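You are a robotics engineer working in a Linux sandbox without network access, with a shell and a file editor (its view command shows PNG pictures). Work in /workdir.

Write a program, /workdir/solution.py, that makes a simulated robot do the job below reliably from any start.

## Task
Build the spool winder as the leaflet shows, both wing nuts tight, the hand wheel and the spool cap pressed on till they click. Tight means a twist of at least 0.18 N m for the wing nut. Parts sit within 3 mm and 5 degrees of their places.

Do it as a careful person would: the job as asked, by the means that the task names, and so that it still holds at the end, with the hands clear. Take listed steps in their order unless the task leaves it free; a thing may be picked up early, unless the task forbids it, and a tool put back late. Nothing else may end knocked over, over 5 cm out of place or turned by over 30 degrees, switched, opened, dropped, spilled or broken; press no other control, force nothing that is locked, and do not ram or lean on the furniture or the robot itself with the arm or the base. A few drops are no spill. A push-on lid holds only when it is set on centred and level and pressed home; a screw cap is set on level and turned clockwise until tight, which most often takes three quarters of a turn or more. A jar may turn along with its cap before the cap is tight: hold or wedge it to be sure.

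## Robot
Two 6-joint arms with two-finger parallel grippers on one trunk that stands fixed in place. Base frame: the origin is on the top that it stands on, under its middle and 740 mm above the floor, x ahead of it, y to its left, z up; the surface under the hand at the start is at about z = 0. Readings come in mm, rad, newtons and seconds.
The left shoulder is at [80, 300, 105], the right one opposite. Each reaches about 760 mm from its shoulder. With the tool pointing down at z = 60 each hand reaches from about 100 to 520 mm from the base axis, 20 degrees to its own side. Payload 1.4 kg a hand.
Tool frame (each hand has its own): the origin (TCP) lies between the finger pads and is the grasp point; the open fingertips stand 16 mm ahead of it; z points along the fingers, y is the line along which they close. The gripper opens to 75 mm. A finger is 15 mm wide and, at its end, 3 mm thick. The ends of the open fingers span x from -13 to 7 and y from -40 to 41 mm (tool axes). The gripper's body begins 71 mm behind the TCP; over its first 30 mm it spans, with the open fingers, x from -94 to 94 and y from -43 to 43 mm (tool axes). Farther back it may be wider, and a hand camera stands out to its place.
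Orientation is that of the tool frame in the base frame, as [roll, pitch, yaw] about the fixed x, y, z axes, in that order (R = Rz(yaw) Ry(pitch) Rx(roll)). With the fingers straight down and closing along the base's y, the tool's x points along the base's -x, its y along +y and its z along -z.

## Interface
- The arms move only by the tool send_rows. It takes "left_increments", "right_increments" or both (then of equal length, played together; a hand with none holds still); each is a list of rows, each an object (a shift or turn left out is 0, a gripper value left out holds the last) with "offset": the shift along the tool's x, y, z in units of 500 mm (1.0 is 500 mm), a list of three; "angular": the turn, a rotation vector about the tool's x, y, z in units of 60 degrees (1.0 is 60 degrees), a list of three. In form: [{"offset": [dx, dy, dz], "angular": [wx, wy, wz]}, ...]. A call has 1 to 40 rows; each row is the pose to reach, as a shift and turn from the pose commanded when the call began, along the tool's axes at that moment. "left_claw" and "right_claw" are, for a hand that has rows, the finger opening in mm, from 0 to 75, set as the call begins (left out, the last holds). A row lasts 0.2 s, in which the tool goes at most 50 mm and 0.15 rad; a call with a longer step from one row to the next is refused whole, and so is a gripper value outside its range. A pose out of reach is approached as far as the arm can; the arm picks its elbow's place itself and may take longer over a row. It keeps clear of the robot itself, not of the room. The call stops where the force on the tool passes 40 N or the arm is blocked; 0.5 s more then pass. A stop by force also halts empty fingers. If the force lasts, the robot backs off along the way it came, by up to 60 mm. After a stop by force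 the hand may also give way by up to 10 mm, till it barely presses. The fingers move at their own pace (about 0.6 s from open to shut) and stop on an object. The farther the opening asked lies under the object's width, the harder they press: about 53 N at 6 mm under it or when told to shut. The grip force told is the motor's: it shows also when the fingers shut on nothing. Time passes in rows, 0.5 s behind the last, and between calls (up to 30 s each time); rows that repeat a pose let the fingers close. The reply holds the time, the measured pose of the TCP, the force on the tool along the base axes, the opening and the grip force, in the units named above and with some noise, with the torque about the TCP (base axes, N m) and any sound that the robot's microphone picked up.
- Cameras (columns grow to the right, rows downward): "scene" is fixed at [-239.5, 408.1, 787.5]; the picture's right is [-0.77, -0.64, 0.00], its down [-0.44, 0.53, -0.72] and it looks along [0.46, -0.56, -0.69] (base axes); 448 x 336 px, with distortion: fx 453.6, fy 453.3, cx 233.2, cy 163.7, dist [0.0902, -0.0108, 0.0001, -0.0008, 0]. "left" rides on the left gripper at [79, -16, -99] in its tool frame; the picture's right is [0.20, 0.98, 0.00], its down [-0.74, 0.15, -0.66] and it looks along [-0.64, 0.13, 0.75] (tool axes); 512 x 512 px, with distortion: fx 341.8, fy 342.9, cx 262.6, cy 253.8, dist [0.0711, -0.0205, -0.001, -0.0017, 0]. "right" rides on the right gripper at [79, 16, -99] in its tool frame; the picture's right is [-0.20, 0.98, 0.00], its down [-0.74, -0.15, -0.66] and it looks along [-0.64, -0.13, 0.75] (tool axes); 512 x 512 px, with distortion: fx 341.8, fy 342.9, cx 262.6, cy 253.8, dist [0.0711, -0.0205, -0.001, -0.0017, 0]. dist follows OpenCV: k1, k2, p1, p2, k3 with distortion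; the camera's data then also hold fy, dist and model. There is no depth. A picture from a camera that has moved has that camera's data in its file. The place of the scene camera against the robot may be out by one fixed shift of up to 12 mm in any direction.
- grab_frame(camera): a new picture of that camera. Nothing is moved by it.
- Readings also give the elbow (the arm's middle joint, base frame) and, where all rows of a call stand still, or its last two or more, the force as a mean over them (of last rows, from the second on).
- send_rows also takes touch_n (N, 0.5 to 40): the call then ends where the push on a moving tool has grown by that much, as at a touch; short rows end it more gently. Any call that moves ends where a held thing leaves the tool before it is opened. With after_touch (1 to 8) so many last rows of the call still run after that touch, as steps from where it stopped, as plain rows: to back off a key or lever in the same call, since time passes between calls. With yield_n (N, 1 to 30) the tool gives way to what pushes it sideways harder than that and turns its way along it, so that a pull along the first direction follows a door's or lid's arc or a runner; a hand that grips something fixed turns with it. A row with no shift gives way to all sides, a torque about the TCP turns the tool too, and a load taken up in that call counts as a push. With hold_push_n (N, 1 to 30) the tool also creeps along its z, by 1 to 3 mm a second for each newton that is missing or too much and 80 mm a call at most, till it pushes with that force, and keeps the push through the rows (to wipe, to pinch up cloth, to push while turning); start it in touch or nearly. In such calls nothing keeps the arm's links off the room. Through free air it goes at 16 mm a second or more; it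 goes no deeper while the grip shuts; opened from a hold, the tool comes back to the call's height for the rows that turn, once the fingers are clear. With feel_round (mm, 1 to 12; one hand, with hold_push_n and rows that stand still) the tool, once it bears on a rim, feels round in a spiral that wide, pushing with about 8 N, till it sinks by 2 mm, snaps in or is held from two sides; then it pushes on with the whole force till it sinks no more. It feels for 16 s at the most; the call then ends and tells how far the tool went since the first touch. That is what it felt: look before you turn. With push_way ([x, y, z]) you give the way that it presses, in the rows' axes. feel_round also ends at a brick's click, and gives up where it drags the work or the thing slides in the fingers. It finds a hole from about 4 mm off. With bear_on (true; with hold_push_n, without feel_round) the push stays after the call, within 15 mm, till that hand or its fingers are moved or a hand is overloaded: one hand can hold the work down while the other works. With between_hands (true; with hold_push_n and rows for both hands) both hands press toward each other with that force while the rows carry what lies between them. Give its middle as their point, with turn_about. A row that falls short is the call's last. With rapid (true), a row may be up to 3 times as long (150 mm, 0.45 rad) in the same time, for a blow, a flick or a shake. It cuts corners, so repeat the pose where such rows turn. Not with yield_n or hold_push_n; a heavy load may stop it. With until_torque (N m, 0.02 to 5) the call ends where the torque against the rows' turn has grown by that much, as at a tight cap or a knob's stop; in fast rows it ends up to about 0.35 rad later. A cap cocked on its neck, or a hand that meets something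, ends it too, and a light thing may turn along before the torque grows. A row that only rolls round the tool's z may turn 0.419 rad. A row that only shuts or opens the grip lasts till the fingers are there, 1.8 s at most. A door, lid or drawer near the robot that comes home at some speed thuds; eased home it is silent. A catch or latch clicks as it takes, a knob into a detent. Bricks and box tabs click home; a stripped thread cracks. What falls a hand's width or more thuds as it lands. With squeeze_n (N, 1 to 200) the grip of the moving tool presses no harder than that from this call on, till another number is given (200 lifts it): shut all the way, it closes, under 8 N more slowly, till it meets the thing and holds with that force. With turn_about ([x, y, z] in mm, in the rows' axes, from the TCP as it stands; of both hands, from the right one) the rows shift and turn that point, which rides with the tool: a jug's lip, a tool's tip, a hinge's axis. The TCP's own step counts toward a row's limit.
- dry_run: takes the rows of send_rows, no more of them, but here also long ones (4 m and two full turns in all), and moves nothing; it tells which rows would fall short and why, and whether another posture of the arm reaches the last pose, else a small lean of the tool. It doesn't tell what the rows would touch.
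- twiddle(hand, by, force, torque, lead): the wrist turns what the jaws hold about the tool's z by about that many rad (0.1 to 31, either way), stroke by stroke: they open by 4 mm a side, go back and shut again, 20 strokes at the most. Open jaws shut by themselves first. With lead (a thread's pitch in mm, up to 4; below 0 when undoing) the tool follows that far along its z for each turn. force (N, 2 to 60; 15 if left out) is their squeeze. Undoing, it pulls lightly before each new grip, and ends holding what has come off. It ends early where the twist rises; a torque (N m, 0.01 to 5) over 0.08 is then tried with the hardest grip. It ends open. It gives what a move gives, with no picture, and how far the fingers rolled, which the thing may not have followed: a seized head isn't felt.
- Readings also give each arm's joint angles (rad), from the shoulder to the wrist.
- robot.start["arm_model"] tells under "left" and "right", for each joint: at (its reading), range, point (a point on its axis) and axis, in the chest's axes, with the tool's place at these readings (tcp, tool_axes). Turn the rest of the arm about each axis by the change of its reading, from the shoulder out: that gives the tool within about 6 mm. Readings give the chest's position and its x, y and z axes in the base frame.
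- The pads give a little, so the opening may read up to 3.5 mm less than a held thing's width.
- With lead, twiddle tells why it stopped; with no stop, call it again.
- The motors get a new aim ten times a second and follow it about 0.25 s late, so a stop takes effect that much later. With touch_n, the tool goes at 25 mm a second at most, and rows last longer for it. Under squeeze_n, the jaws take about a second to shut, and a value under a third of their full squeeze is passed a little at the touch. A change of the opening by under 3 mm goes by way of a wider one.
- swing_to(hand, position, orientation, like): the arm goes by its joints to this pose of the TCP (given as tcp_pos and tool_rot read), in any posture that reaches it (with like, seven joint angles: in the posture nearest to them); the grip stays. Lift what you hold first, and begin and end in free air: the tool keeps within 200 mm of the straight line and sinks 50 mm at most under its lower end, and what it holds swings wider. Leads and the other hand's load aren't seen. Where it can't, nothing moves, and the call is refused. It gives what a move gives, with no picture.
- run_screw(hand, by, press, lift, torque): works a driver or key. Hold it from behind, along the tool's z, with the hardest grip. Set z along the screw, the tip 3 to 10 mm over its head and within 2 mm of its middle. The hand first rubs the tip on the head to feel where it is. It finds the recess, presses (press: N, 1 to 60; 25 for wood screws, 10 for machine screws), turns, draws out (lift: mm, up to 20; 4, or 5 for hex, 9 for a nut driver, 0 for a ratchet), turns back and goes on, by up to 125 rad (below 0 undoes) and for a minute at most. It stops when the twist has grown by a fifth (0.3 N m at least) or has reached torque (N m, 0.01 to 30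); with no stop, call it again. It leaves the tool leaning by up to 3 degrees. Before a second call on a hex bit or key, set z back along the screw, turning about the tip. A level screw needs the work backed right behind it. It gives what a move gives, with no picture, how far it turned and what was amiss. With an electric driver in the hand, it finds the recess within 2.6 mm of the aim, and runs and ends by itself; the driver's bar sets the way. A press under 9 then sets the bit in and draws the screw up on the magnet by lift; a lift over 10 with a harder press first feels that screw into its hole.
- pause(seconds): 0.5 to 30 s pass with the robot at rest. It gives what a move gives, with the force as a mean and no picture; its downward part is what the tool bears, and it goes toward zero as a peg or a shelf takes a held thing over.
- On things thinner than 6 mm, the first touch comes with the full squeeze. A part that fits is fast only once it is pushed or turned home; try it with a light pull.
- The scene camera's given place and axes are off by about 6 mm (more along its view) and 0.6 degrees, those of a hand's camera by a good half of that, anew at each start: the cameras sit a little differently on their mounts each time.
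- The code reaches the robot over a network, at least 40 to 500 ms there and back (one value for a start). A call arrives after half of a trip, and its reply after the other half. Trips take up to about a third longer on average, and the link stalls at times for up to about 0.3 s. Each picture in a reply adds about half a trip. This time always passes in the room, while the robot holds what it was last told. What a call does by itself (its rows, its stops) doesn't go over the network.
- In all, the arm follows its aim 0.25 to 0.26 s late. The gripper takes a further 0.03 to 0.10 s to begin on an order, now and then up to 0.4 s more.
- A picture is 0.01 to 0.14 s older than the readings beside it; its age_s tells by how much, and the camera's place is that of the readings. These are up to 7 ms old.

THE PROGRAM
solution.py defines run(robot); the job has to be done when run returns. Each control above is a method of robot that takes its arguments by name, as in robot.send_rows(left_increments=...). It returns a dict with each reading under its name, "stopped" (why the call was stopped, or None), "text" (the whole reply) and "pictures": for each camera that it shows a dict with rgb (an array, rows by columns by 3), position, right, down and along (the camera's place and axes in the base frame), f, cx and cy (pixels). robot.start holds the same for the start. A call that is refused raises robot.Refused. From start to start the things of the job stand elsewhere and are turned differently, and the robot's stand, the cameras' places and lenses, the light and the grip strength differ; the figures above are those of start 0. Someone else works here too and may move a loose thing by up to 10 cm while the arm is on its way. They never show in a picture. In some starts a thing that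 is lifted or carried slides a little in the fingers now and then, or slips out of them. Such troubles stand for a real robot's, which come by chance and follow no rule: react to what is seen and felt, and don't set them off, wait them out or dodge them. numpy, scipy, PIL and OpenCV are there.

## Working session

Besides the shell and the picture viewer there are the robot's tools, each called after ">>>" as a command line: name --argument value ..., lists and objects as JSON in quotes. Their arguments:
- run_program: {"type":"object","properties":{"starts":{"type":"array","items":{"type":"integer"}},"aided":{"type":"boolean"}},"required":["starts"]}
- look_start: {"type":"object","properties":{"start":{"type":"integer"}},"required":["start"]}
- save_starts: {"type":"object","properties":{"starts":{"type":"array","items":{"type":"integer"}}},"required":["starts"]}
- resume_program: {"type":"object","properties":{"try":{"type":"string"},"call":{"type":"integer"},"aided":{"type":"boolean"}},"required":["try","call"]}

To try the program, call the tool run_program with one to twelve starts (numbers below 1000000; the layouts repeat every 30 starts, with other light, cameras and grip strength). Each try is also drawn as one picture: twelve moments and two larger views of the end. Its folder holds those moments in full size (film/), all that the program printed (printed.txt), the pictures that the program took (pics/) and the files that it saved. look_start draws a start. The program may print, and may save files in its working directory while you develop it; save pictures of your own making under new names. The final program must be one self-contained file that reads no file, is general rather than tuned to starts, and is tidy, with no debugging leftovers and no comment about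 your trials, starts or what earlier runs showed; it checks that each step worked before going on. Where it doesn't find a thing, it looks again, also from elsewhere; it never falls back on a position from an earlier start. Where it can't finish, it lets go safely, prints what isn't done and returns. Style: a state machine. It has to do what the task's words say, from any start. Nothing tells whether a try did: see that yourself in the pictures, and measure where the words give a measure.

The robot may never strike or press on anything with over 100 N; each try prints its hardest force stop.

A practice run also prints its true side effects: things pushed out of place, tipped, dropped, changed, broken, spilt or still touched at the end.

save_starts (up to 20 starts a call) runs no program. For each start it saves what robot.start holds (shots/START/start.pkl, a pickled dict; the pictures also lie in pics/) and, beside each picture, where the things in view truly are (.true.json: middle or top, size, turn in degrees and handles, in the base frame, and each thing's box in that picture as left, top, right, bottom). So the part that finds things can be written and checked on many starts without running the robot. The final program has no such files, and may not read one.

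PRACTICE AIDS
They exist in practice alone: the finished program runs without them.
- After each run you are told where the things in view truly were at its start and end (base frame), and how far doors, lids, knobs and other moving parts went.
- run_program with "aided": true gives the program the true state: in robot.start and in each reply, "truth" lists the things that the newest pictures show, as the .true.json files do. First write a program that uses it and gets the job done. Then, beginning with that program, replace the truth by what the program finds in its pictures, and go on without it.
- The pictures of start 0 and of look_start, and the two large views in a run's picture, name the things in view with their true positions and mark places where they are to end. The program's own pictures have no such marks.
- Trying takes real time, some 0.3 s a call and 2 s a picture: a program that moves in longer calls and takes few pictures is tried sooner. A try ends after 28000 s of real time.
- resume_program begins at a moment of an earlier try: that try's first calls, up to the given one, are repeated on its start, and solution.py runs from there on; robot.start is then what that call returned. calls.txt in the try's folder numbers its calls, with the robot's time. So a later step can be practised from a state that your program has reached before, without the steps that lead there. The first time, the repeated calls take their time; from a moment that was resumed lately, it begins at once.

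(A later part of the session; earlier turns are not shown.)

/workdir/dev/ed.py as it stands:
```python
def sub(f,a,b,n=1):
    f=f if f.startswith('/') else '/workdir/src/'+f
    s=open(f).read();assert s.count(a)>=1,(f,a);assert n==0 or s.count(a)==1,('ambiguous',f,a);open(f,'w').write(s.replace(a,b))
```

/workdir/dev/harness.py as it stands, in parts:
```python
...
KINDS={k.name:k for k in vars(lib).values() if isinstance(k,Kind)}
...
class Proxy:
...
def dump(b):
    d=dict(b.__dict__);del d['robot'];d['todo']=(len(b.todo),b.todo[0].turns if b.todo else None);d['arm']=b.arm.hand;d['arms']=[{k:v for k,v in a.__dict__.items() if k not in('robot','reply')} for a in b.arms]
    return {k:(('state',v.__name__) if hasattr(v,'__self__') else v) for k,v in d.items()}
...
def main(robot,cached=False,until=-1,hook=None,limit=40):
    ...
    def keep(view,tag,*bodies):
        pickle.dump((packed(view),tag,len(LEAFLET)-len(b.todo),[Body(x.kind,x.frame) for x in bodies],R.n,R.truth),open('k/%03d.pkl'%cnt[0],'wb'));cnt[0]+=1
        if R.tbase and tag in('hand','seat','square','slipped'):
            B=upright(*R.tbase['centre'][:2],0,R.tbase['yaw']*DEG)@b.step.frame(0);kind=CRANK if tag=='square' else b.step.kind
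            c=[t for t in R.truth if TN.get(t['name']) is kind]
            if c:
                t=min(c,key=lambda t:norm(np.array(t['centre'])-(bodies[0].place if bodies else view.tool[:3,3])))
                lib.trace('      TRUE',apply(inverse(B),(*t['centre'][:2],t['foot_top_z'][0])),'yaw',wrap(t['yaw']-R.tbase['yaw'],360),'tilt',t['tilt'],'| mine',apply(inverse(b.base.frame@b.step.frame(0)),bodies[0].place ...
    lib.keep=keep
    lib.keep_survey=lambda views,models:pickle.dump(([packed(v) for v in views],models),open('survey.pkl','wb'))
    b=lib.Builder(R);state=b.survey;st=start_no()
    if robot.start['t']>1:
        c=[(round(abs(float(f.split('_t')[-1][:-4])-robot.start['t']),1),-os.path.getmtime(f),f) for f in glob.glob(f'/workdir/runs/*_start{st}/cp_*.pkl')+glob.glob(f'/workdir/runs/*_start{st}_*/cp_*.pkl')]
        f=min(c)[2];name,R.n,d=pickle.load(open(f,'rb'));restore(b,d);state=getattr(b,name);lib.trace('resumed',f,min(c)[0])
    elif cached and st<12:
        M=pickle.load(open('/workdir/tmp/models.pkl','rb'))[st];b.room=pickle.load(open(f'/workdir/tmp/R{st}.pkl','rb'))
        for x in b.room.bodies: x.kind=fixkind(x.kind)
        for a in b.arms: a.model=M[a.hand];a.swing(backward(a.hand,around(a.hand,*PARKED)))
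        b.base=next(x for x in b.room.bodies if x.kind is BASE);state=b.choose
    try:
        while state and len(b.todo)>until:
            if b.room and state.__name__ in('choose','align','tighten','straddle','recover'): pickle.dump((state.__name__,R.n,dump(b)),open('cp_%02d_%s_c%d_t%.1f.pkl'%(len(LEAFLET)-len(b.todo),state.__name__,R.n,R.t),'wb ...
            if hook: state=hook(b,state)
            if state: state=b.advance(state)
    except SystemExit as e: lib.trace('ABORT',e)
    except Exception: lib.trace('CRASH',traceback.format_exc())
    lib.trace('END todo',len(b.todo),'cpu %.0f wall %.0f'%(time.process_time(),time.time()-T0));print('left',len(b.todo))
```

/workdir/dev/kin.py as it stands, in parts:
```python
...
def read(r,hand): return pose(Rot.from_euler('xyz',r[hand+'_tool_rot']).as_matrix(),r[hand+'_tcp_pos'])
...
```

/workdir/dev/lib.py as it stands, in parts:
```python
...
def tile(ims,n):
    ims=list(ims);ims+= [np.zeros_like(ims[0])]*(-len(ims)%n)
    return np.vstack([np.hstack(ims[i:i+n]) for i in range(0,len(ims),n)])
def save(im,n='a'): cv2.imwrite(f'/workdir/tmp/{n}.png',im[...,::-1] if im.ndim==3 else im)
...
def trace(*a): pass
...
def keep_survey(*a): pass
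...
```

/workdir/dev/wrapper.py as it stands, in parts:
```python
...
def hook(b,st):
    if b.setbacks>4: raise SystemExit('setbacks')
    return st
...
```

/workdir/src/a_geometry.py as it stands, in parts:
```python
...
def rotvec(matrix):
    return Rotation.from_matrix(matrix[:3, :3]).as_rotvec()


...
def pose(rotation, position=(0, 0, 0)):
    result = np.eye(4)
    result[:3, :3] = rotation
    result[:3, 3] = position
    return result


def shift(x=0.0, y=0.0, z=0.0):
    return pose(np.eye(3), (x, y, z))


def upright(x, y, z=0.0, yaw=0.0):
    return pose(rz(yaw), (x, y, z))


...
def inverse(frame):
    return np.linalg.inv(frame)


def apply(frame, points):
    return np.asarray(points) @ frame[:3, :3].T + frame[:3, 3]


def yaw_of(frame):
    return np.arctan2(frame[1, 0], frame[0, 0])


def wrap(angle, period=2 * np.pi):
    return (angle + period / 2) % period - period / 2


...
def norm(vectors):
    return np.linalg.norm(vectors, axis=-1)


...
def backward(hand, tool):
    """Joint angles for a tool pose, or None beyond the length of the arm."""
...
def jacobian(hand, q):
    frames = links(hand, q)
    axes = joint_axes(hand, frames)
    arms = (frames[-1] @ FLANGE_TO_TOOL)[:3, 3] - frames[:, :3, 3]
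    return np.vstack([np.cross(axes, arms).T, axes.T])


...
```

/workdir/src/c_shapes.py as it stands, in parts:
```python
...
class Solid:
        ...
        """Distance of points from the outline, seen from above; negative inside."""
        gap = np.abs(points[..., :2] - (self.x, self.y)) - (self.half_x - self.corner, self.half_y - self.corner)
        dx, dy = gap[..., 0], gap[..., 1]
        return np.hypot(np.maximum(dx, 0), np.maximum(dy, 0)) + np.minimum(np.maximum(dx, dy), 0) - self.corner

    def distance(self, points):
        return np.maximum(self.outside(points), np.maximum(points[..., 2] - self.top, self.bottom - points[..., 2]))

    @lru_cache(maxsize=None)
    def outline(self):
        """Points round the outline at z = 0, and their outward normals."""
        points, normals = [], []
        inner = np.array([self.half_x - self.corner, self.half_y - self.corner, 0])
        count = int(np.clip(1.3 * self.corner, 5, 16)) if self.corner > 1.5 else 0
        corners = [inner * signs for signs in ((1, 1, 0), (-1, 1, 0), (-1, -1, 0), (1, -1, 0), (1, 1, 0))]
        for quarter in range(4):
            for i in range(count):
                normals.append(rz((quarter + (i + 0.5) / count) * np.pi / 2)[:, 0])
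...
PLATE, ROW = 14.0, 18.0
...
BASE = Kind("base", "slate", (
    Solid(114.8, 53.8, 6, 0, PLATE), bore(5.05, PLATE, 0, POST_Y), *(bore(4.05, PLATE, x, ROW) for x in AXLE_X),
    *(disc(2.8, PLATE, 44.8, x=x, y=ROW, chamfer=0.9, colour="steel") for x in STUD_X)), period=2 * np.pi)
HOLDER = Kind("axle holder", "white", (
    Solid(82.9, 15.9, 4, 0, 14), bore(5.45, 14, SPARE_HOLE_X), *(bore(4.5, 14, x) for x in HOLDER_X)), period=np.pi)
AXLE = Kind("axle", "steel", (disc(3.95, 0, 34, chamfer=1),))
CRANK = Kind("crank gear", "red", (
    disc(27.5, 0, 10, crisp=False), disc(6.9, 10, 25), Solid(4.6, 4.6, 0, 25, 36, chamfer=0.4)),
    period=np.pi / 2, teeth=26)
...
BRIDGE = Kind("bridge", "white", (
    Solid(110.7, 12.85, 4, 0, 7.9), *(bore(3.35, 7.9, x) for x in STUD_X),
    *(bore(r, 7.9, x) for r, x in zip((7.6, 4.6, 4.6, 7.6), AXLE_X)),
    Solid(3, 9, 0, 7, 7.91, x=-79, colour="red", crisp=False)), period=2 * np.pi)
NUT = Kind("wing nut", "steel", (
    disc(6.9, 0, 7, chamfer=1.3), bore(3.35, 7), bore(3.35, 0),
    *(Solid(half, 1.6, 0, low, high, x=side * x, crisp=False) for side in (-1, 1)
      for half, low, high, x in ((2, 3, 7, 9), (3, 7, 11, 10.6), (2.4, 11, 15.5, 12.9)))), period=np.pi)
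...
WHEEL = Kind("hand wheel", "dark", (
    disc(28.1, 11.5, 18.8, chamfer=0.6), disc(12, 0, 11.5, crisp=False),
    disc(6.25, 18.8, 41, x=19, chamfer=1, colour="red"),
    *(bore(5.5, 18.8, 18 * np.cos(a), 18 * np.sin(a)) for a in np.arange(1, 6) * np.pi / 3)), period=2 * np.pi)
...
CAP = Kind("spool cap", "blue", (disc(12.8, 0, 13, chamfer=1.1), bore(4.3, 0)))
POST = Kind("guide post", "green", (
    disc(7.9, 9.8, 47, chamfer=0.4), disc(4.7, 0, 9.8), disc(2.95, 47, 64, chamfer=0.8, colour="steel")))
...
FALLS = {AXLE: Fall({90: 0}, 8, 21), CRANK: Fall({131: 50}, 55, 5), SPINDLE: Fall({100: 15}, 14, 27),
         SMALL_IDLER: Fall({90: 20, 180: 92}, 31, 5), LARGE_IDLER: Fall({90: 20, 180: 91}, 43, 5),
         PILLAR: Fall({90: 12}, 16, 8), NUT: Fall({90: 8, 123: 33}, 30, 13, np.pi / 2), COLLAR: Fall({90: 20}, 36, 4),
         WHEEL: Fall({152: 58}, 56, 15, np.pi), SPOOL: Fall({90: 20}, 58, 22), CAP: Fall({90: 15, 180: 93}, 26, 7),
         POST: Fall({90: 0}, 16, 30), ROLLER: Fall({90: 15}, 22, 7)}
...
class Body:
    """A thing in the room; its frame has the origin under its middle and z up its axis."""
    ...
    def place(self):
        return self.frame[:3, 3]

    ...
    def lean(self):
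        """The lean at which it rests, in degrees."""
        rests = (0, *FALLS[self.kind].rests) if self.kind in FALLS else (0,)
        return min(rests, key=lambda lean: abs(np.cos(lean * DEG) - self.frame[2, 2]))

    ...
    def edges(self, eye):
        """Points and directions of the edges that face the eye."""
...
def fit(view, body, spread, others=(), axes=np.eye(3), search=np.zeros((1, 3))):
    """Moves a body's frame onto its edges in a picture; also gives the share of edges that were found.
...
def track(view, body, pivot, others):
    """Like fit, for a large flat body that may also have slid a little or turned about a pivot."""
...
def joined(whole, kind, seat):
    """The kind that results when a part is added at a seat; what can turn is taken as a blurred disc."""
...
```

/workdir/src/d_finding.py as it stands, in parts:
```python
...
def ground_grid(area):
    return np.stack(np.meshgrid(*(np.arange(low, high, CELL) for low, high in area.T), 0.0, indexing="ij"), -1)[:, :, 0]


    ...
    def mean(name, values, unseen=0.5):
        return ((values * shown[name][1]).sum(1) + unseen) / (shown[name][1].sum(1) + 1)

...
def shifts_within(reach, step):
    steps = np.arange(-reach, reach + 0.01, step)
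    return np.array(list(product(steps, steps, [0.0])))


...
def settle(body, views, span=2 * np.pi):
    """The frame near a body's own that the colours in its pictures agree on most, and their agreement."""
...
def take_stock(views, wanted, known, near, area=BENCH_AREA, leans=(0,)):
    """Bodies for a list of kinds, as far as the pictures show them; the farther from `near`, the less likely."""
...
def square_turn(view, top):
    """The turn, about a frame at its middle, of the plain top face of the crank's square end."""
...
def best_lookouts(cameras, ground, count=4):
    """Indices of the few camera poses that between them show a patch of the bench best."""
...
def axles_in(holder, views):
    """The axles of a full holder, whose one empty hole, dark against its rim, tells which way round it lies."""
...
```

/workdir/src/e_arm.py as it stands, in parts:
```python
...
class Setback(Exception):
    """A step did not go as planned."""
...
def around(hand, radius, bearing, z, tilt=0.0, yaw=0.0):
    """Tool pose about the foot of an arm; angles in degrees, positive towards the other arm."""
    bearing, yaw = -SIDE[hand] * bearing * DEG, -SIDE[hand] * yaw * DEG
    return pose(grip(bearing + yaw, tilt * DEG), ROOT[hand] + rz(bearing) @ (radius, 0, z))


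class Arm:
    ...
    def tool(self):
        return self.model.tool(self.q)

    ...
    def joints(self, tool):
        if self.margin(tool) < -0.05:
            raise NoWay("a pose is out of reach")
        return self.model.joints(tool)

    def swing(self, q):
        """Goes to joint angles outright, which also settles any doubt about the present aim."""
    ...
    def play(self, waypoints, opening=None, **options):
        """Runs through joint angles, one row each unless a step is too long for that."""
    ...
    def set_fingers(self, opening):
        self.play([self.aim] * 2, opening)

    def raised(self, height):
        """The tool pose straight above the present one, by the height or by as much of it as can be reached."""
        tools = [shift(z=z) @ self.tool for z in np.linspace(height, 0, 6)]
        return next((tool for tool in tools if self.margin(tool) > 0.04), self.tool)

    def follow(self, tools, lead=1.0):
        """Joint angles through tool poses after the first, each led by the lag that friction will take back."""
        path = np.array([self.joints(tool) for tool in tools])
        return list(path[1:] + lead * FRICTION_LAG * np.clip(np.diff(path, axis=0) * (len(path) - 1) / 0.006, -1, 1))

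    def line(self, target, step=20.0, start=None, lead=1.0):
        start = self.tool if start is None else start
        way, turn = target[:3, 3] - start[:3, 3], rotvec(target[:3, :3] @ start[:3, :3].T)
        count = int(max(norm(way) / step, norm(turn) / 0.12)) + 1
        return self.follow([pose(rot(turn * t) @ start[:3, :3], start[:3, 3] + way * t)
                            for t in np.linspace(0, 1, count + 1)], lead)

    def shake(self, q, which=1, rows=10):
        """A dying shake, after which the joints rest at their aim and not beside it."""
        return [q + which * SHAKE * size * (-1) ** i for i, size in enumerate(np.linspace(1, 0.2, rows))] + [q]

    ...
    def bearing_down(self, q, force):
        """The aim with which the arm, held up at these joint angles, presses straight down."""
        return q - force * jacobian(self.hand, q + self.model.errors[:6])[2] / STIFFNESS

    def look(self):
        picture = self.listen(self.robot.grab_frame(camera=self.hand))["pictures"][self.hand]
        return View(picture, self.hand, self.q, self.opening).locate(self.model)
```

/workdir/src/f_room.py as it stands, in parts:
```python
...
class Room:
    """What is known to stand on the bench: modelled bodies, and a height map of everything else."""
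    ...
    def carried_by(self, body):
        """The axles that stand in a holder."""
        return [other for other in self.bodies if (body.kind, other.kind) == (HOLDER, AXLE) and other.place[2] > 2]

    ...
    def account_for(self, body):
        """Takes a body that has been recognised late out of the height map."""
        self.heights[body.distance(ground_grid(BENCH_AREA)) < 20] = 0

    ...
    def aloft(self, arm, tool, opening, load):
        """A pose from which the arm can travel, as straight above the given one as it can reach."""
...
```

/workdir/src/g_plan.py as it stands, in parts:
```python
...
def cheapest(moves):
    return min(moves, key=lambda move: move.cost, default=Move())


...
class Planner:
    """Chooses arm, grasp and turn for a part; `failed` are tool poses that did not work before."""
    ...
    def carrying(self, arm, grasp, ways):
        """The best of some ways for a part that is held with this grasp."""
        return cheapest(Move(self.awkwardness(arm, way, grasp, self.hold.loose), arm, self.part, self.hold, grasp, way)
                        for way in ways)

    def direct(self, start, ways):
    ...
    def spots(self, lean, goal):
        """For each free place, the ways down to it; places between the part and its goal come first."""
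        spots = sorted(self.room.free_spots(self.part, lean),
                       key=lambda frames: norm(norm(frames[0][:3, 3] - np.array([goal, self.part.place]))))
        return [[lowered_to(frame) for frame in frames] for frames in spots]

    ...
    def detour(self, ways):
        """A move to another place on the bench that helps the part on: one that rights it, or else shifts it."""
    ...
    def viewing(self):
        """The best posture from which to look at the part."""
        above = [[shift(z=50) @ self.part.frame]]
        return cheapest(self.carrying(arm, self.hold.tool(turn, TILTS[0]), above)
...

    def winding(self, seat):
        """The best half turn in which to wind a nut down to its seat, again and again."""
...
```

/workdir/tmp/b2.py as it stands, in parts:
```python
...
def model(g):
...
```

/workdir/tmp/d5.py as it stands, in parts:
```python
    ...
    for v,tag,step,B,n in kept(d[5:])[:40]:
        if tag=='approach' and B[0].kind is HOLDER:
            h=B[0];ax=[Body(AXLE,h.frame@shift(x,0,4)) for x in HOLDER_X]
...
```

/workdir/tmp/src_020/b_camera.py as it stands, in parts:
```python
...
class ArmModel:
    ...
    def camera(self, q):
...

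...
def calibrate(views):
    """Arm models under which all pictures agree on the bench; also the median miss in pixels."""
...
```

```bash
cd /workdir; cat > src/h_job.py <<'EOF'


# ---------------------------------------------------------------- the job

# Radius, bearing, height, tilt and yaw of the poses from which each arm looks over the bench.
SURVEY = [(390, -45, 175, 15, 0), (390, -15, 175, 15, 0), (390, 15, 175, 15, 0), (390, 45, 175, 15, 0),
          (230, 30, 240, 22, 0), (290, -60, 155, 0, 0), (290, -20, 155, 0, -10), (280, 0, 160, -12, -85),
          (290, 20, 155, 0, 10), (280, 35, 160, -12, 85), (290, 60, 155, 0, 20), (165, 70, 155, 0, 0),
          (180, 35, 145, 0, -105), (165, 25, 155, 0, 0), (165, -25, 155, 0, 0), (180, -35, 145, 0, 105),
          (165, -70, 155, 0, 0)]
PARKED = (200, -70, 150)
GAP = 4.0               # height over the mouth at which a part is lined up
SEATED = 1.3            # a part is felt to be home when it is less than this above its seat
SEEN_SEATED = 2.2       # the same for what a picture shows
PITCH = 1.0
THREAD = 6.05           # how far a wing nut runs down its stud
TIGHT = 0.33            # N m beyond the twist of a nut that runs freely
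MISSES = 4              # tries at the seat after which a part is put down and taken anew
PATIENCE = 260          # effort allowed for one step: 1 for each state and 10 for each setback


class Builder:
    """The state machine. Each state is a method that returns the next one."""

    def __init__(self, robot):
        self.arms, self.troubles = [Arm(robot, hand) for hand in SIDE], (Setback, robot.Refused)
        self.todo = list(LEAFLET)
        self.room = self.base = self.part = self.hold = self.grasp = None
        self.arm, self.holding = self.arms[-1], False
        self.origin = self.spot = None      # where the held part was taken, and where on the bench it is to go
        self.lost = None                    # a thing that has to be looked for
        self.pending = None                 # how to go on with a part that is to stay on its seat
        self.turn = self.level = self.stroke_end = 0.0
        self.effort = self.misses = self.unseen = 0
        self.failed, self.doubted, self.free_twists = [], [], []

    def advance(self, state):
        self.effort += 1
        if self.effort > PATIENCE:
            return self.give_up()
        try:
            return state()
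        except self.troubles as trouble:
            print(f"{state.__name__}: {trouble}")
            trace('SETBACK', state.__name__, trouble); self.setbacks = getattr(self, 'setbacks', 0) + 1  # DEV
            self.effort += 10
            return self.recover

    # ------------------------------------------------------------ helpers

    @property
    def step(self):
        return self.todo[0]

    def ways_to_seat(self):
        return [[self.base.frame @ frame for frame in self.step.way(turn)] for turn in self.step.turns]

    def over_seat(self, level, turn=None):
        """The tool pose that holds the part over its seat, with its underside at a level."""
        return self.base.frame @ self.step.frame(self.turn if turn is None else turn, level) @ self.grasp

    def on_base(self):
        """The frame of the held part on the base."""
        return inverse(self.base.frame) @ self.arm.tool @ inverse(self.grasp)

    def height(self):
        return self.on_base()[2, 3]

    def has_part(self):
        return -5.5 < self.arm.opening - self.hold.width < 2

    def take_hold(self):
        self.arm.set_fingers(0)
        if not self.has_part():
            raise Setback(f"the fingers missed the {self.part.kind.name}")
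        self.holding = True

    def check_grip(self):
        self.part.frame = self.arm.tool @ inverse(self.grasp)
        if not self.has_part():
            raise Setback(f"the {self.part.kind.name} slipped out of the fingers")

    def let_go(self):
        arm = self.arm
        arm.set_fingers(max(self.hold.loose, arm.opening + 4))
        self.holding = False
        arm.play(arm.line(arm.raised(35), 8))

    def load(self):
        """Points of what the hand holds, in the tool frame."""
        return apply(inverse(self.grasp), self.part.kind.skin) if self.holding else np.zeros((0, 3))

    def rise(self):
        arm = self.arm
        arm.play(arm.line(self.room.aloft(arm, arm.tool, arm.opening, self.load()), 25))

    def travel(self, target, opening=None):
        arm = self.arm
        if opening and arm.tool[2, 3] < TRAVEL_LEVEL:
            self.rise()
        route = self.room.route(arm, target, opening or arm.opening, self.load())
        arm.play(route + arm.shake(arm.joints(target), rows=5), opening)

    def park(self):
        self.travel(around(self.arm.hand, *PARKED))

    def change_to(self, arm):
        if arm is not self.arm:
            self.park()
            self.arm = arm

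    def see_on_bench(self, view, body):
        """Notes where exactly a picture from close by shows a loose thing."""
        others = self.room.others(body)
        if any(body in self.room.carried_by(other) for other in others):
            frame, share = body.frame, fit(view, body, (0.5, 0.5, 0.3, 0.02, 0.02, 0), others)[1] + 0.06
        else:
            turnable = body.lean > 0 or body.kind.period > 2
            start = settle(body, [view], 60 * DEG)[0] if turnable and body.kind.radius < 50 else body.frame
            frame, share = fit(view, Body(body.kind, start), (3, 3, 0, 0, 0, 0.05 * turnable), others,
                               search=shifts_within(5, 0.5))
        trace('seen', body.kind.name, frame[:3, 3] - body.place, 'turn %.1f' % (norm(rotvec(frame @ inverse(body.frame))) / DEG), round(share, 2)); keep(view, 'approach', Body(body.kind, frame))  # DEV
        if share < 0.48:
            self.lost = body
            self.doubted.append(replace(body))
            raise Setback(f"the {body.kind.name} is not where it was")
        self.room.put(body, frame)

    def see_base(self, view, *in_front):
        """Follows the base, which slides easily, in a picture taken over the seat."""
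        seat = apply(self.base.frame, (self.step.x, self.step.y, 0))
        old = self.base.frame  # DEV
        frame, share = track(view, self.base, seat, [*in_front, *self.room.others(self.base)])
        trace('   base', apply(frame, (self.step.x, self.step.y, 0)) - seat, 'yaw %.2f' % (wrap(yaw_of(frame) - yaw_of(old)) / DEG), 'z %.2f' % frame[2, 3], round(share, 2))  # DEV
        if share < 0.45:
            keep(view, 'baselost', self.base)  # DEV
            self.lost = self.base
            raise Setback("the base is not where it was")
        self.base.frame = frame

    def see_on_seat(self, view, level, reach):
        """The level at which a picture shows the part on the axis of its seat, and the share of its edges."""
        part = Body(self.step.kind, self.base.frame @ self.step.frame(self.turn, level))
        frame, share = fit(view, part, (0.1, 0.1, 2, 0, 0, 0.05 * (part.kind.period > 0)), [self.base],
                           search=np.arange(-2, reach + 0.1, 0.25)[:, None] * UP)
        trace('   on seat', apply(inverse(self.base.frame @ self.step.frame(0)), frame[:3, 3]), round(share, 2)); keep(view, 'seat', Body(part.kind, frame), self.base)  # DEV
        return (inverse(self.base.frame) @ frame)[2, 3], share

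    def find_on_seat(self, level, reach):
        """The level of a part that has been let go on its seat; it is lost if three looks do not show it."""
        view = self.arm.look()
        self.part.frame = self.base.frame @ self.step.frame(self.turn, level)
        self.see_base(view, self.part)
        level, share = self.see_on_seat(view, level, reach)
        self.unseen = self.unseen + 1 if share < 0.33 else 0
        if self.unseen >= 3:
            self.pending, self.lost = None, self.part
        if self.unseen:
            raise Setback(f"the {self.part.kind.name} is not on its seat")
        return level

    def see_in_hand(self, view, level=None):
        """Measures the grasp anew; a part that rests on something is known to be at that level."""
        part, axes = self.part, rz(yaw_of(view.tool @ pose(rz(np.pi / 2))) - np.pi / 2)
        part.frame = view.tool @ inverse(self.grasp)
        old = part.frame  # DEV
        spread = np.array([1, 0.4, 0.4, 0.003, 0.006, 0.05 * (part.kind in (BRIDGE, WHEEL))])
        if level is not None:
            part.frame, spread[2] = shift(z=level - (inverse(self.base.frame) @ part.frame)[2, 3]) @ part.frame, 0.1
        frame, share = fit(view, part, spread, axes=axes, search=np.arange(-5, 5.1, 0.5)[:, None] * (1, 0, 0))
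        trace('   in hand', (frame[:3, 3] - old[:3, 3]) @ axes, rotvec(frame @ inverse(old)) @ axes / DEG, round(share, 2)); keep(view, 'hand', Body(part.kind, frame))  # DEV
        if share > 0.35:
            part.frame, self.grasp = frame, inverse(frame) @ view.tool

    def landing(self):
        """By how much the part would miss the mouth if only the shoulder sank, the gap, and its rates by joint."""
        arm, step = self.arm, self.step
        bottom = (arm.tool @ inverse(self.grasp))[:3, 3]
        rates = jacobian(arm.hand, arm.q + arm.model.errors[:6])
        rates = rates[:3] + np.cross(rates[3:].T, bottom - arm.tool[:3, 3]).T
        miss = bottom - apply(self.base.frame, (step.x, step.y, step.mouth - 0.5))
        return miss - rates[:, 1] * miss[2] / rates[2, 1], miss[2] - 0.5, rates

    def sink(self):
        """Jiggles the part down, a few mm at a time, till it is home or stays put."""
        arm, before = self.arm, np.inf
        while self.step.z + SEATED < self.height() < before - 1.5:
            before = self.height()
            path = arm.line(self.over_seat(max(before - 6, self.step.z - 3)), 2, lead=0.5)
            arm.play([q + 0.4 * SHAKE * (-1) ** i for i, q in enumerate(path)] + path[-1:])
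            trace('   sunk', self.on_base()[:3, 3] - self.step.frame(0)[:3, 3], arm.reply[arm.hand + '_force'])  # DEV

    def stroke(self, start, end, lift=0.0):
        """Joint angles that take the hand round the stud."""
        turns = np.linspace(start, end, int(abs(end - start) / 0.125) + 2)
        return self.arm.follow([self.over_seat(self.level + lift, turn) for turn in turns])

    def screw_to(self, turn, force):
        """Turns the held nut while bearing down on it, and reckons how far down that takes it."""
        self.arm.play([self.arm.bearing_down(q, force) for q in self.stroke(self.turn, turn)])
        self.level, self.turn = max(self.level - PITCH * (self.turn - turn) / (2 * np.pi), self.step.z), turn

    def ease_off(self, force):
        self.arm.play([self.arm.bearing_down(self.arm.q, share * force) for share in (0.7, 0.4, 0.15)]
                      + self.arm.shake(self.arm.q, 0.5, 3))

    # ------------------------------------------------------------ finding and choosing

    def survey(self):
        """Looks over the whole bench, calibrates the arms and takes stock."""
        views = []
        for arm in self.arms:
            for spot in SURVEY:
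                arm.swing(backward(arm.hand, around(arm.hand, *spot)))
                views.append(arm.look())
            arm.swing(backward(arm.hand, around(arm.hand, *PARKED)))
        models, miss = calibrate(views)
        trace('calibrated', round(miss, 2)); keep_survey(views, models)  # DEV
        if miss > 1.0:
            raise Setback("the pictures of the bench do not agree")
        for arm in self.arms:
            arm.model = models[arm.hand]
        bodies = take_stock(views, [BASE, HOLDER], ROBOT_PARTS, (300, -150, 0))
        if len(bodies) < 2:
            raise Setback("the base or the axles are not in sight")
        self.base, holder = sorted(bodies, key=lambda body: body.kind is HOLDER)
        bodies += take_stock(views, [step.kind for step in LEAFLET if step.kind is not AXLE],
                             ROBOT_PARTS + bodies, self.base.place)
        self.room = Room(views, bodies + axles_in(holder, views))
        return self.choose

    def search(self):
        """Looks for a thing round the place where it was, and then all over the bench."""
        lost, room, views = self.lost, self.room, [self.arm.look()]
        near = lost.place[:2] + np.array([[-1], [1]]) * (130 + lost.kind.radius)
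        lookouts = [(arm, backward(arm.hand, around(arm.hand, *spot))) for arm, spot in product(self.arms, SURVEY)
                    if not self.holding or (arm is self.arm and spot[0] > 200)]
        known = room.others(lost, *room.carried_by(lost)) + ROBOT_PARTS + self.doubted[-3:-1]
        nearest = best_lookouts([arm.model.camera(q) for arm, q in lookouts], ground_grid(near)[::8, ::8])
        for chosen, area in ((nearest, near), (sorted(set(range(len(lookouts))) - set(nearest)), BENCH_AREA)):
            for arm, q in (lookouts[i] for i in chosen):
                with suppress(NoWay):
                    self.change_to(arm)
                    self.travel(arm.model.tool(q), None if self.holding else FULLY_OPEN)
                    views.append(arm.look())
                    keep(views[-1], 'search')  # DEV
            for found in take_stock(views, [lost.kind], known, lost.place, area, leans_of(lost.kind)):
                trace('found', lost.kind.name, found.place, 'lean', found.lean, 'moved', found.place - lost.place)  # DEV
                room.put(lost, found.frame)
                room.account_for(lost)
                self.lost = None
                return self.recover
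        raise Setback(f"the {lost.kind.name} is nowhere to be seen")

    def choose(self):
        """Picks the part, arm and grasp for the next step."""
        if not self.todo:
            return self.finish
        step = self.step
        if not step.turns:
            return self.read_square
        planners = [Planner(self.room, self.arms, body, self.failed)
                    for body in self.room.bodies if body.kind is step.kind]
        if not planners:
            self.lost = Body(step.kind, self.base.frame)
            return self.search
        ways, self.spot = self.ways_to_seat(), None
        move = cheapest(planner.direct(planner.part.frame, ways) for planner in planners
                        if not planner.part.lean or step.kind in (AXLE, POST))
        if not move.arm:
            move = cheapest(planner.detour(ways) for planner in planners)
            if not move.arm:
                self.lost = planners[0].part
                raise Setback(f"there is no way to take the {step.kind.name} to its seat")
            self.spot = move.way[-1]
        self.change_to(move.arm)
        self.part, self.hold, self.grasp = move.part, move.hold, move.grasp
        self.turn = yaw_of(inverse(self.base.frame) @ move.way[0])
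        trace('==', step.kind.name, move.arm.hand, self.part.place, 'lean', self.part.lean, 'cost', round(move.cost, 1), 'tilt', *(round(np.degrees(np.arcsin(-(f @ self.grasp)[2, 0]))) for f in (self.part.frame, move.way[0])), 'turn', round(self.turn / DEG), '' if self.spot is None else f'FERRY {self.spot[:2, 3]}')  # DEV
        return self.approach

    def read_square(self):
        """Looks how the square end of the crank is turned, since the hand wheel has to match it."""
        step = self.step
        move = Planner(self.room, self.arms, Body(CAP, self.base.frame @ step.frame(0))).viewing()
        if not move.arm:
            raise Setback("there is no way to look at the crank")
        self.change_to(move.arm)
        self.travel(move.way[0] @ move.grasp, FULLY_OPEN)
        view = self.arm.look()
        self.see_base(view)
        turn = square_turn(view, self.base.frame @ step.frame(0, step.mouth))
        trace('square', round(turn / DEG, 1)); keep(view, 'square', Body(CRANK, self.base.frame @ step.frame(turn, PLATE)))  # DEV
        self.todo[0] = replace(step, turns=tuple(turn + np.arange(4) * np.pi / 2))
        return self.choose

    # ------------------------------------------------------------ fetching

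    def approach(self):
        """Goes over the part and looks where exactly it is."""
        part, room, before = self.part, self.room, self.part.frame
        self.failed.append(before @ self.grasp)
        self.travel(shift(z=max(42, part.kind.height - self.hold.low + 10)) @ before @ self.grasp, self.hold.wide)
        view = self.arm.look()
        for body in [other for other in room.bodies if part in room.carried_by(other)] + [part]:
            self.see_on_bench(view, body)
        change = inverse(before) @ part.frame
        if norm(change[:3, 3]) < 4 and norm(rotvec(change)) < 15 * DEG:
            return self.pick
        self.failed.pop()
        return self.choose

    def pick(self):
        arm, part = self.arm, self.part
        arm.go(part.frame @ self.grasp, 12)
        off = arm.tool[:3, 3] - (part.frame @ self.grasp)[:3, 3]
        if off[2] > 3.5:
            raise Setback("the fingers came down on something")
        self.take_hold()
        trace('closed', arm.opening, 'off', off)  # DEV
        self.grasp = inverse(pose(self.grasp[:3, :3].T, apply(inverse(arm.tool), part.place) * (1, 0, 1)))
        self.origin, arm.clicked = part.frame, False
        self.room.bodies.remove(part)
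        arm.play(arm.line(shift(z=16) @ arm.tool, 5))
        return self.carry

    def carry(self):
        self.check_grip()
        self.travel(self.over_seat(self.step.mouth + HOVER) if self.spot is None
                    else shift(z=HOVER) @ self.spot @ self.grasp)
        self.check_grip()
        return self.align if self.spot is None else self.set_down

    def set_down(self):
        """Puts the part on the bench, from where it can be taken with a better grasp."""
        arm = self.arm
        self.see_in_hand(arm.look())
        arm.go(shift(z=-0.7) @ self.spot @ self.grasp, 5)
        trace('set down', (arm.tool @ inverse(self.grasp))[:3, 3] - self.spot[:3, 3], arm.reply[arm.hand + '_force'])  # DEV
        self.room.put(self.part, self.spot)
        if self.spot[2, 2] < 0.999 or self.misses:
            self.lost, self.misses = self.part, 0
        self.let_go()
        return self.search if self.lost else self.choose

    # ------------------------------------------------------------ fitting

    def align(self):
        """Brings the part just over the mouth of its seat, with both in the picture."""
        arm, part = self.arm, self.part
        view = arm.look()
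        self.see_in_hand(view)
        self.see_base(view, part)
        # After repeated misses the aim wanders round the place that the pictures give.
        aside = rz(2.4 * self.misses) @ (0.6 * np.sqrt(max(self.misses - 1, 0)), 0, 0)
        _, _, rates = self.landing()
        arm.go(shift(*aside + rates[:, 1] * GAP / rates[2, 1]) @ self.over_seat(self.step.mouth), 6)
        for attempt in range(6):
            self.check_grip()
            self.see_base(arm.look(), part)
            miss, gap, rates = self.landing()
            trace('   miss', miss, 'gap', round(gap, 2))  # DEV
            if norm(miss - aside) < 0.5 + 0.08 * attempt:
                break
            q = np.where(WRIST, arm.q, arm.aim)
            q[3:5] -= np.linalg.solve(rates[:2, 3:5], (miss - aside)[:2])
            arm.play(arm.shake(q, WRIST))
        return self.land

    def land(self):
        """Lowers the part into the mouth by the shoulder alone, so that the other joints stay stuck."""
        arm = self.arm
        _, gap, rates = self.landing()
        landed = arm.aim.copy()
        landed[1] = arm.q[1] + FRICTION_LAG[1] - (gap + 4) / rates[2, 1]
        arm.play(np.linspace(arm.aim, landed, 8)[2:])
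        trace('landed', round(self.height() - self.step.mouth, 2), arm.reply[arm.hand + '_force'])  # DEV
        self.check_grip()
        return self.start_thread if self.step.kind is NUT else self.work_down

    def work_down(self):
        """Works the part down to its seat; where it hangs, it is lifted and turned a little."""
        arm, step = self.arm, self.step
        for nudge in (1, -2, 1.5, 0):
            self.sink()
            if arm.clicked and step.clicks or self.height() < (step.mouth - 3 if step.clicks else step.z + SEATED):
                return self.press
            if not nudge or (self.height() > step.mouth - 2 and step.kind is not WHEEL):
                break
            level = self.height() + 3
            self.turn += nudge * step.nudge
            trace('   nudge', nudge)  # DEV
            arm.play(arm.line(shift(z=3) @ arm.tool))
            arm.go(self.over_seat(level))
        view = arm.look()
        self.check_grip()
        self.see_base(view, self.part)
        if self.height() > step.mouth - 2:
            self.see_in_hand(view, step.mouth)
        elif self.see_on_seat(view, step.z, 12)[0] < step.z + SEATED:
            return self.press
        self.misses += 1
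        raise Setback(f"the {step.kind.name} does not go down")

    def press(self):
        """Pushes the part home: lightly, or harder and harder till it clicks."""
        arm, step = self.arm, self.step
        self.pending = self.revisit
        for force in (8, 12, 16, 20, 24) if step.clicks else (4,):
            arm.play(arm.shake(arm.bearing_down(arm.joints(self.over_seat(self.height())), force), 0.7, 5))
            trace('   pressed', force, self.on_base()[:3, 3] - step.frame(0)[:3, 3], arm.reply[arm.hand + '_force'], arm.clicked)  # DEV
            if arm.clicked:
                break
        self.ease_off(force)
        return self.release

    def release(self):
        self.turn = yaw_of(self.on_base())
        self.let_go()
        return self.verify

    def revisit(self):
        self.travel(self.over_seat(self.step.z + 35 + 12 * self.unseen), self.hold.wide)
        return self.verify

    def verify(self):
        """Ticks the step off if the part is seen on its seat; takes hold of it again if it stands proud."""
        step = self.step
        self.level = self.find_on_seat(step.z, 12)
        trace('VERIFY', step.kind.name, round(self.level - step.z, 2))  # DEV
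        if self.level > step.z + (1.0 if step.clicks and not self.arm.clicked else SEEN_SEATED):
            if step.kind is NUT:
                return self.straddle
            self.arm.set_fingers(self.hold.loose)
            self.arm.go(self.over_seat(self.level), 10)
            self.take_hold()
            self.pending = None
            return self.work_down
        self.base.kind = joined(self.base.kind, step.kind, step.frame(self.turn))
        self.base.frame = upright(*self.base.place[:2], 0, yaw_of(self.base.frame))
        self.todo.pop(0)
        self.effort, self.misses, self.failed, self.doubted, self.pending = 0, 0, [], [], None
        self.setbacks = 0  # DEV
        return self.choose

    # ------------------------------------------------------------ wing nuts

    def start_thread(self):
        """Gives the nut its first stroke and lets go if it is seen to sit on the stud; else turns it back."""
        arm, step, first = self.arm, self.step, self.turn + BACK_TURN
        self.level, self.pending = step.z + THREAD, self.straddle
        arm.play(arm.shake(arm.bearing_down(arm.q, 3), 0.7))
        self.screw_to(first - np.pi, 3.5)
        self.ease_off(3)
        view = arm.look()
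        self.check_grip()
        self.see_base(view, self.part)
        self.see_in_hand(view, self.level)
        trace('thread', self.on_base()[:3, 3] - step.frame(0)[:3, 3])  # DEV
        if norm(self.on_base()[:2, 3] - (step.x, step.y)) > 1.8:
            self.screw_to(first, 0)
            self.pending, self.misses = None, self.misses + 1
            raise Setback("the wing nut is beside its stud")
        self.turn = yaw_of(self.on_base())
        self.let_go()
        return self.straddle

    def straddle(self):
        """Brings the open fingers down round the nut, in a posture that suits half turns."""
        arms = sorted(self.arms, key=lambda arm: arm is not self.arm)
        move = Planner(self.room, arms, self.part, self.failed).winding(self.base.frame @ self.step.frame(0))
        if not move.arm:
            raise Setback("there is no room to turn the wing nut")
        self.change_to(move.arm)
        self.failed.append(move.way[-1] @ move.grasp)
        self.grasp, self.stroke_end = move.grasp, yaw_of(inverse(self.base.frame) @ move.way[-1])
        self.turn, self.free_twists = self.stroke_end + 0.06 + (self.turn - self.stroke_end - 0.06) % np.pi, [0.05]
        trace('straddle', move.arm.hand, round(move.cost, 1), 'tilt', round(np.degrees(np.arcsin(-self.grasp[2, 0]))), round(self.turn / DEG), round(self.stroke_end / DEG))  # DEV
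        self.travel(self.over_seat(self.level + 25), WING_SPAN)
        self.see_base(self.arm.look(), self.part)
        self.arm.go(self.over_seat(self.level + 0.5), 10)
        return self.regrip

    def regrip(self):
        """Looks whether the nut is as far down as reckoned, and takes hold of it again."""
        seen = self.find_on_seat(self.level, 2)
        trace('regrip seen %.2f reckoned %.2f' % (seen - self.step.z, self.level - self.step.z), self.on_base()[:3, 3] - (self.step.x, self.step.y, self.level))  # DEV
        self.level = max(np.clip(self.level, seen - 2, seen + 1.2), self.step.z)
        if norm(self.on_base()[:3, 3] - (self.step.x, self.step.y, self.level)) > 1.8:
            self.arm.go(self.over_seat(self.level + 0.5))
        self.take_hold()
        return self.wind

    def wind(self):
        """Turns the nut briskly, to the end of the stroke or till it is half a turn from its seat."""
        free = 2 * np.pi * ((self.level - self.step.z) / PITCH - 0.5)
        if free > 0.3:
            self.screw_to(max(self.turn - free, self.stroke_end), 2.5)
            self.free_twists.append(self.arm.twist)
            trace('   wound', self.on_base()[:3, 3] - self.step.frame(0)[:3, 3], self.arm.twist)  # DEV
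        return self.tighten if self.turn > self.stroke_end else self.reach_back

    def tighten(self):
        """Turns on by small steps, bearing down so that the base stays put, till the nut holds back."""
        arm, force, twists = self.arm, 13, [0.0]
        arm.play([arm.bearing_down(arm.q, share * force) for share in (0.25, 0.5, 0.75, 1)])
        while self.turn > self.stroke_end and np.mean(twists[-2:]) < TIGHT:
            self.screw_to(max(self.turn - (4 if twists[-1] > 0.12 else 9) * DEG, self.stroke_end), force)
            twists.append(arm.twist - np.median(self.free_twists))
        trace('   tighten to %.0f' % (self.turn / DEG), 'level %.2f' % (self.level - self.step.z), np.array(twists[1:]))  # DEV
        self.ease_off(force)
        if np.mean(twists[-2:]) < TIGHT:
            return self.reach_back
        self.pending = self.revisit
        return self.release

    def reach_back(self):
        """Opens past the wings and goes back for the next half turn."""
        arm = self.arm
        arm.set_fingers(WING_SPAN)
        self.holding, self.turn = False, self.stroke_end + np.pi
        arm.play(self.stroke(self.stroke_end, self.turn, lift=3)
                 + arm.shake(arm.joints(self.over_seat(self.level + 0.5)), rows=6))
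        return self.regrip

    # ------------------------------------------------------------ setbacks and the end

    def recover(self):
        """Gets the hand into the open after a setback and decides where to go on."""
        if self.room is None:
            return self.survey
        arm = self.arm
        if self.holding and self.pending:
            self.holding, self.turn = False, yaw_of(self.on_base())
        if self.holding and not self.has_part():
            self.note_fall()
        if arm.tool[2, 3] < TRAVEL_LEVEL:
            if self.part and not self.holding:
                self.let_go()
            arm.play(arm.line(arm.raised(45), 4))
        self.rise()
        if arm.adrift:
            arm.swing(arm.q)
        if self.lost:
            return self.search
        return self.pending or (self.try_again if self.holding else self.choose)

    def note_fall(self):
        """Guesses where a part that slipped has got to; an axle just lifted may have dropped back into its hole."""
        part, way = self.part, (self.arm.tool - self.origin)[:3, 3] * (1, 1, 0)
        self.holding = False
        self.room.put(part, self.origin)
        if part.kind is not AXLE or norm(way) > 25:
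            part.frame, self.lost = shift(*0.8 * way) @ self.origin, part

    def try_again(self):
        """Takes the held part to its seat once more, unless that keeps failing."""
        if self.spot is None:
            move = Planner(self.room, self.arms, self.part).carrying(self.arm, self.grasp, self.ways_to_seat())
            if not move.arm or self.misses >= MISSES:
                return self.put_aside
            self.turn = yaw_of(inverse(self.base.frame) @ move.way[0])
        return self.carry

    def put_aside(self):
        """Chooses a place on the bench for the held part, so that its step can begin afresh."""
        planner = Planner(self.room, self.arms, self.part)
        move = planner.carrying(self.arm, self.grasp, sum(planner.spots(0, self.arm.tool[:3, 3])[:20], []))
        if move.arm:
            self.spot, self.todo[0] = move.way[-1], LEAFLET[-len(self.todo)]
        return self.carry

    def give_up(self):
        """Puts down what the hand still holds, and ends."""
        with suppress(*self.troubles):
            self.recover()
            if self.holding:
                self.put_aside()
                if self.carry() == self.set_down:
                    self.set_down()
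        return self.finish()

    def finish(self):
        if self.room:
            with suppress(*self.troubles):
                self.park()
        print("Not done: " + ", ".join(step.kind.name for step in self.todo) if self.todo else "The winder is built.")


def run(robot):
    builder = Builder(robot)
    state = builder.survey
    while state:
        state = builder.advance(state)
EOF
cat > tmp/e.py <<'EOF'
import sys;sys.path.insert(0,'dev')
from ed import sub
f='c_shapes.py'
sub(f,'''@lru_cache(maxsize=None)
def lying(''','''def leans_of(kind):
    """The leans, in degrees, at which a thing can rest on the bench."""
    return (0, *FALLS[kind].rests) if kind in FALLS else (0,)


@lru_cache(maxsize=None)
def lying(''')
sub(f,'''        """The lean at which it rests, in degrees."""
        rests = (0, *FALLS[self.kind].rests) if self.kind in FALLS else (0,)
        return min(rests,''','''        return min(leans_of(self.kind),''')
s=open('dev/harness.py').read()
s=s.replace("del d['robot'];","d.pop('robot',0);del d['troubles'];").replace("b=lib.Builder(R);","b=lib.Builder(R);b.robot=R;b.setbacks=0;")
open('dev/harness.py','w').write(s)
EOF
python3 tmp/e.py
cat > tmp/i1.py <<'EOF'
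import sys; sys.path.insert(0,'dev')
from lib import *
import harness
class FA(Arm):
    def __init__(s,h,m): s.hand=h;s.model=m;s.q=m.joints(around(h,*PARKED))
def say(m): return f'{m.arm.hand[0]}{np.degrees(np.arcsin(-m.grasp[2,0])):.0f}/{m.cost:.1f}'
def trav(room,m):
    a=m.arm
    try:
        T=shift(z=42)@m.part.frame@m.grasp;room.route(a,T,m.hold.wide);a.q=a.joints(shift(z=-26)@T);room.route(a,m.way[0]@m.grasp,m.hold.width,apply(inverse(m.grasp),m.part.kind.skin));a.q=a.joints(m.way[0]@m.grasp);room.route(a,around(a.hand,*PARKED),m.hold.loose);return ''
    except Setback as e: return f'[{e}]'
def plan(room,M,thr=4):
    B=room.bodies;arms=[FA(h,M[h]) for h in M];base=next(b for b in B if b.kind is BASE);O=''
    for s in LEAFLET:
        ways=[[base.frame@f for f in s.way(w)] for w in s.turns or np.random.rand()*1.57+np.array((0,1.57,3.14,4.71))];P=[Planner(room,arms,b) for b in B if b.kind is s.kind];o=f' {s.kind.name.split()[-1][:3]}:'
        if not P: O+=o+'MISSING';continue
        m=cheapest(p.direct(p.part.frame,ways) for p in P)
        if not m.arm:
            m=cheapest(p.detour(ways) for p in P)
            if m.arm: o+='F'+say(m)+trav(room,m)+f'{m.way[-1][:2,3]}>';m.part.frame=m.way[-1];m=Planner(room,arms,m.part).direct(m.part.frame,ways)
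        if m.arm: o+=say(m)+trav(room,m)
        else: o+=f'NONE{P[0].part.place[:2].round()}'
        p=m.part or P[0].part;B.remove(p);c=m.cost
        if s.kind is NUT: w=Planner(room,sorted(arms,key=lambda a:a is not m.arm),p).winding(base.frame@s.frame(0));o+='W'+(say(w) if w.arm else 'NONE');c=max(c,w.cost-2)
        if c>thr or '[' in o: O+=o
        base.kind=joined(base.kind,s.kind,s.frame(0))
    return O
def draw(room):
    im=cv2.applyColorMap((np.sqrt(room.heights/270)*255).astype('u1'),cv2.COLORMAP_TURBO)[...,::-1].copy();im[room.open_bench]=(70,60,40)
    for b in room.bodies+ROBOT_PARTS: cv2.polylines(im,[((apply(b.frame,b.kind.solids[0].outline()[0])[:,:2]-BENCH_AREA[0])/CELL)[:,::-1].astype('i4')],True,(255,255,255))
    return im[::-1,::-1]
if __name__=='__main__':
  ims=[]
  for st in map(int,sys.argv[1:]):
    V,M,T=load(st)
    B=[Body(harness.KINDS[n],f) for n,f in pickle.load(open(f'tmp/B{st}.pkl','rb'))];B+=axles_in(next(b for b in B if b.kind is HOLDER),V)
    room=Room(V,B);t2=time.process_time()
    pickle.dump(room,open(f'tmp/R{st}.pkl','wb'));ims.append(draw(room));o=plan(room,M)
    print(st,'%.0fs'%(time.process_time()-t2),o,flush=True)
  save(tile(ims,3),'a'+sys.argv[1])
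EOF
(python3 tmp/i1.py 0 1 2 3 4 5 6 7 8 9 10 11 > tmp/o0.txt 2>&1 & python3 tmp/i1.py 12 13 14 16 18 19 20 21 22 23 26 28 > tmp/o1.txt 2>&1; wait); cat tmp/o0.txt tmp/o1.txt
```

```text
0 20s  idl:l26/4.6 pil:l40/7.3 nut:Fl26/1.9[450. -50.]>r10/0.2Wr10/4.0 spo:r-24/10.2
1 20s  cap:r10/4.6
2 17s  idl:r-0/7.3 nut:Fl10/0.6[350. -50.]>r10/0.2Wr10/4.0 whe:r-0/4.9
Traceback (most recent call last):
  File "/workdir/tmp/i1.py", line 38, in <module>
    pickle.dump(room,open(f'tmp/R{st}.pkl','wb'));ims.append(draw(room));o=plan(room,M)
                                                                           ~~~~^^^^^^^^
  File "/workdir/tmp/i1.py", line 17, in plan
    m=cheapest(p.direct(p.part.frame,ways) for p in P)
  File "/workdir/src/g_plan.py", line 101, in cheapest
    return min(moves, key=lambda move: move.cost, default=Move())
  File "/workdir/tmp/i1.py", line 17, in <genexpr>
    m=cheapest(p.direct(p.part.frame,ways) for p in P)
               ~~~~~~~~^^^^^^^^^^^^^^^^^^^
  File "/workdir/src/g_plan.py", line 147, in direct
    move = self.carrying(arm, grasp, ways)
  File "/workdir/src/g_plan.py", line 137, in carrying
    return cheapest(Move(self.awkwardness(arm, way, grasp, self.hold.loose), arm, self.part, self.hold, grasp, way)
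  File "/workdir/src/g_plan.py", line 101, in cheapest
    return min(moves, key=lambda move: move.cost, default=Move())
  File "/workdir/src/g_plan.py", line 137, in <genexpr>
    return cheapest(Move(self.awkwardness(arm, way, grasp, self.hold.loose), arm, self.part, self.hold, grasp, way)
                         ~~~~~~~~~~~~~~~~^^^^^^^^^^^^^^^^^^^^^^^^^^^^^^^^^^
  File "/workdir/src/g_plan.py", line 126, in awkwardness
    own = min(own_clearance(arm, tool, opening) for tool in tools)
  File "/workdir/src/g_plan.py", line 126, in <genexpr>
    own = min(own_clearance(arm, tool, opening) for tool in tools)
              ~~~~~~~~~~~~~^^^^^^^^^^^^^^^^^^^^
  File "/workdir/src/f_room.py", line 30, in own_clearance
    reckoned = apply(forward(arm.hand, q), points)
                     ~~~~~~~^^^^^^^^^^^^^
  File "/workdir/src/a_geometry.py", line 126, in forward
    return shift(*ROOT[hand]) @ links(hand, q)[-1] @ FLANGE_TO_TOOL
                                ~~~~~^^^^^^^^^
  File "/workdir/src/a_geometry.py", line 108, in links
    frames = [pose(rz(-side * q[0]), (0, 0, 105))]
                              ~^^^
TypeError: 'NoneType' object is not subscriptable
12 29s  axl:r-12/8.3 idl:Fl-36/23.2[300. 200.]>l10/3.2 nut:Fl10/0.9[250. 100.]>r10/0.1Wr10/4.0 pos:NONE[ 160. -348.]
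13 20s  cap:r40/6.6 rol:NONE[ 298. -305.]
14 16s  idl:r-0/4.7
16 16s  nut:Fl18/1.2[ 250. -150.]>r10/0.2Wr10/4.7
18 15s 
19 23s  nut:Fl10/1.1[200.  50.]>r18/0.5Wr18/8.4
Traceback (most recent call last):
  File "/workdir/tmp/i1.py", line 38, in <module>
    pickle.dump(room,open(f'tmp/R{st}.pkl','wb'));ims.append(draw(room));o=plan(room,M)
                                                                           ~~~~^^^^^^^^
  File "/workdir/tmp/i1.py", line 17, in plan
    m=cheapest(p.direct(p.part.frame,ways) for p in P)
  File "/workdir/src/g_plan.py", line 101, in cheapest
    return min(moves, key=lambda move: move.cost, default=Move())
  File "/workdir/tmp/i1.py", line 17, in <genexpr>
    m=cheapest(p.direct(p.part.frame,ways) for p in P)
               ~~~~~~~~^^^^^^^^^^^^^^^^^^^
  File "/workdir/src/g_plan.py", line 147, in direct
    move = self.carrying(arm, grasp, ways)
  File "/workdir/src/g_plan.py", line 137, in carrying
    return cheapest(Move(self.awkwardness(arm, way, grasp, self.hold.loose), arm, self.part, self.hold, grasp, way)
  File "/workdir/src/g_plan.py", line 101, in cheapest
    return min(moves, key=lambda move: move.cost, default=Move())
  File "/workdir/src/g_plan.py", line 137, in <genexpr>
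    return cheapest(Move(self.awkwardness(arm, way, grasp, self.hold.loose), arm, self.part, self.hold, grasp, way)
                         ~~~~~~~~~~~~~~~~^^^^^^^^^^^^^^^^^^^^^^^^^^^^^^^^^^
  File "/workdir/src/g_plan.py", line 126, in awkwardness
    own = min(own_clearance(arm, tool, opening) for tool in tools)
  File "/workdir/src/g_plan.py", line 126, in <genexpr>
    own = min(own_clearance(arm, tool, opening) for tool in tools)
              ~~~~~~~~~~~~~^^^^^^^^^^^^^^^^^^^^
  File "/workdir/src/f_room.py", line 30, in own_clearance
    reckoned = apply(forward(arm.hand, q), points)
                     ~~~~~~~^^^^^^^^^^^^^
  File "/workdir/src/a_geometry.py", line 126, in forward
    return shift(*ROOT[hand]) @ links(hand, q)[-1] @ FLANGE_TO_TOOL
                                ~~~~~^^^^^^^^^
  File "/workdir/src/a_geometry.py", line 108, in links
    frames = [pose(rz(-side * q[0]), (0, 0, 105))]
                              ~^^^
TypeError: 'NoneType' object is not subscriptable
```

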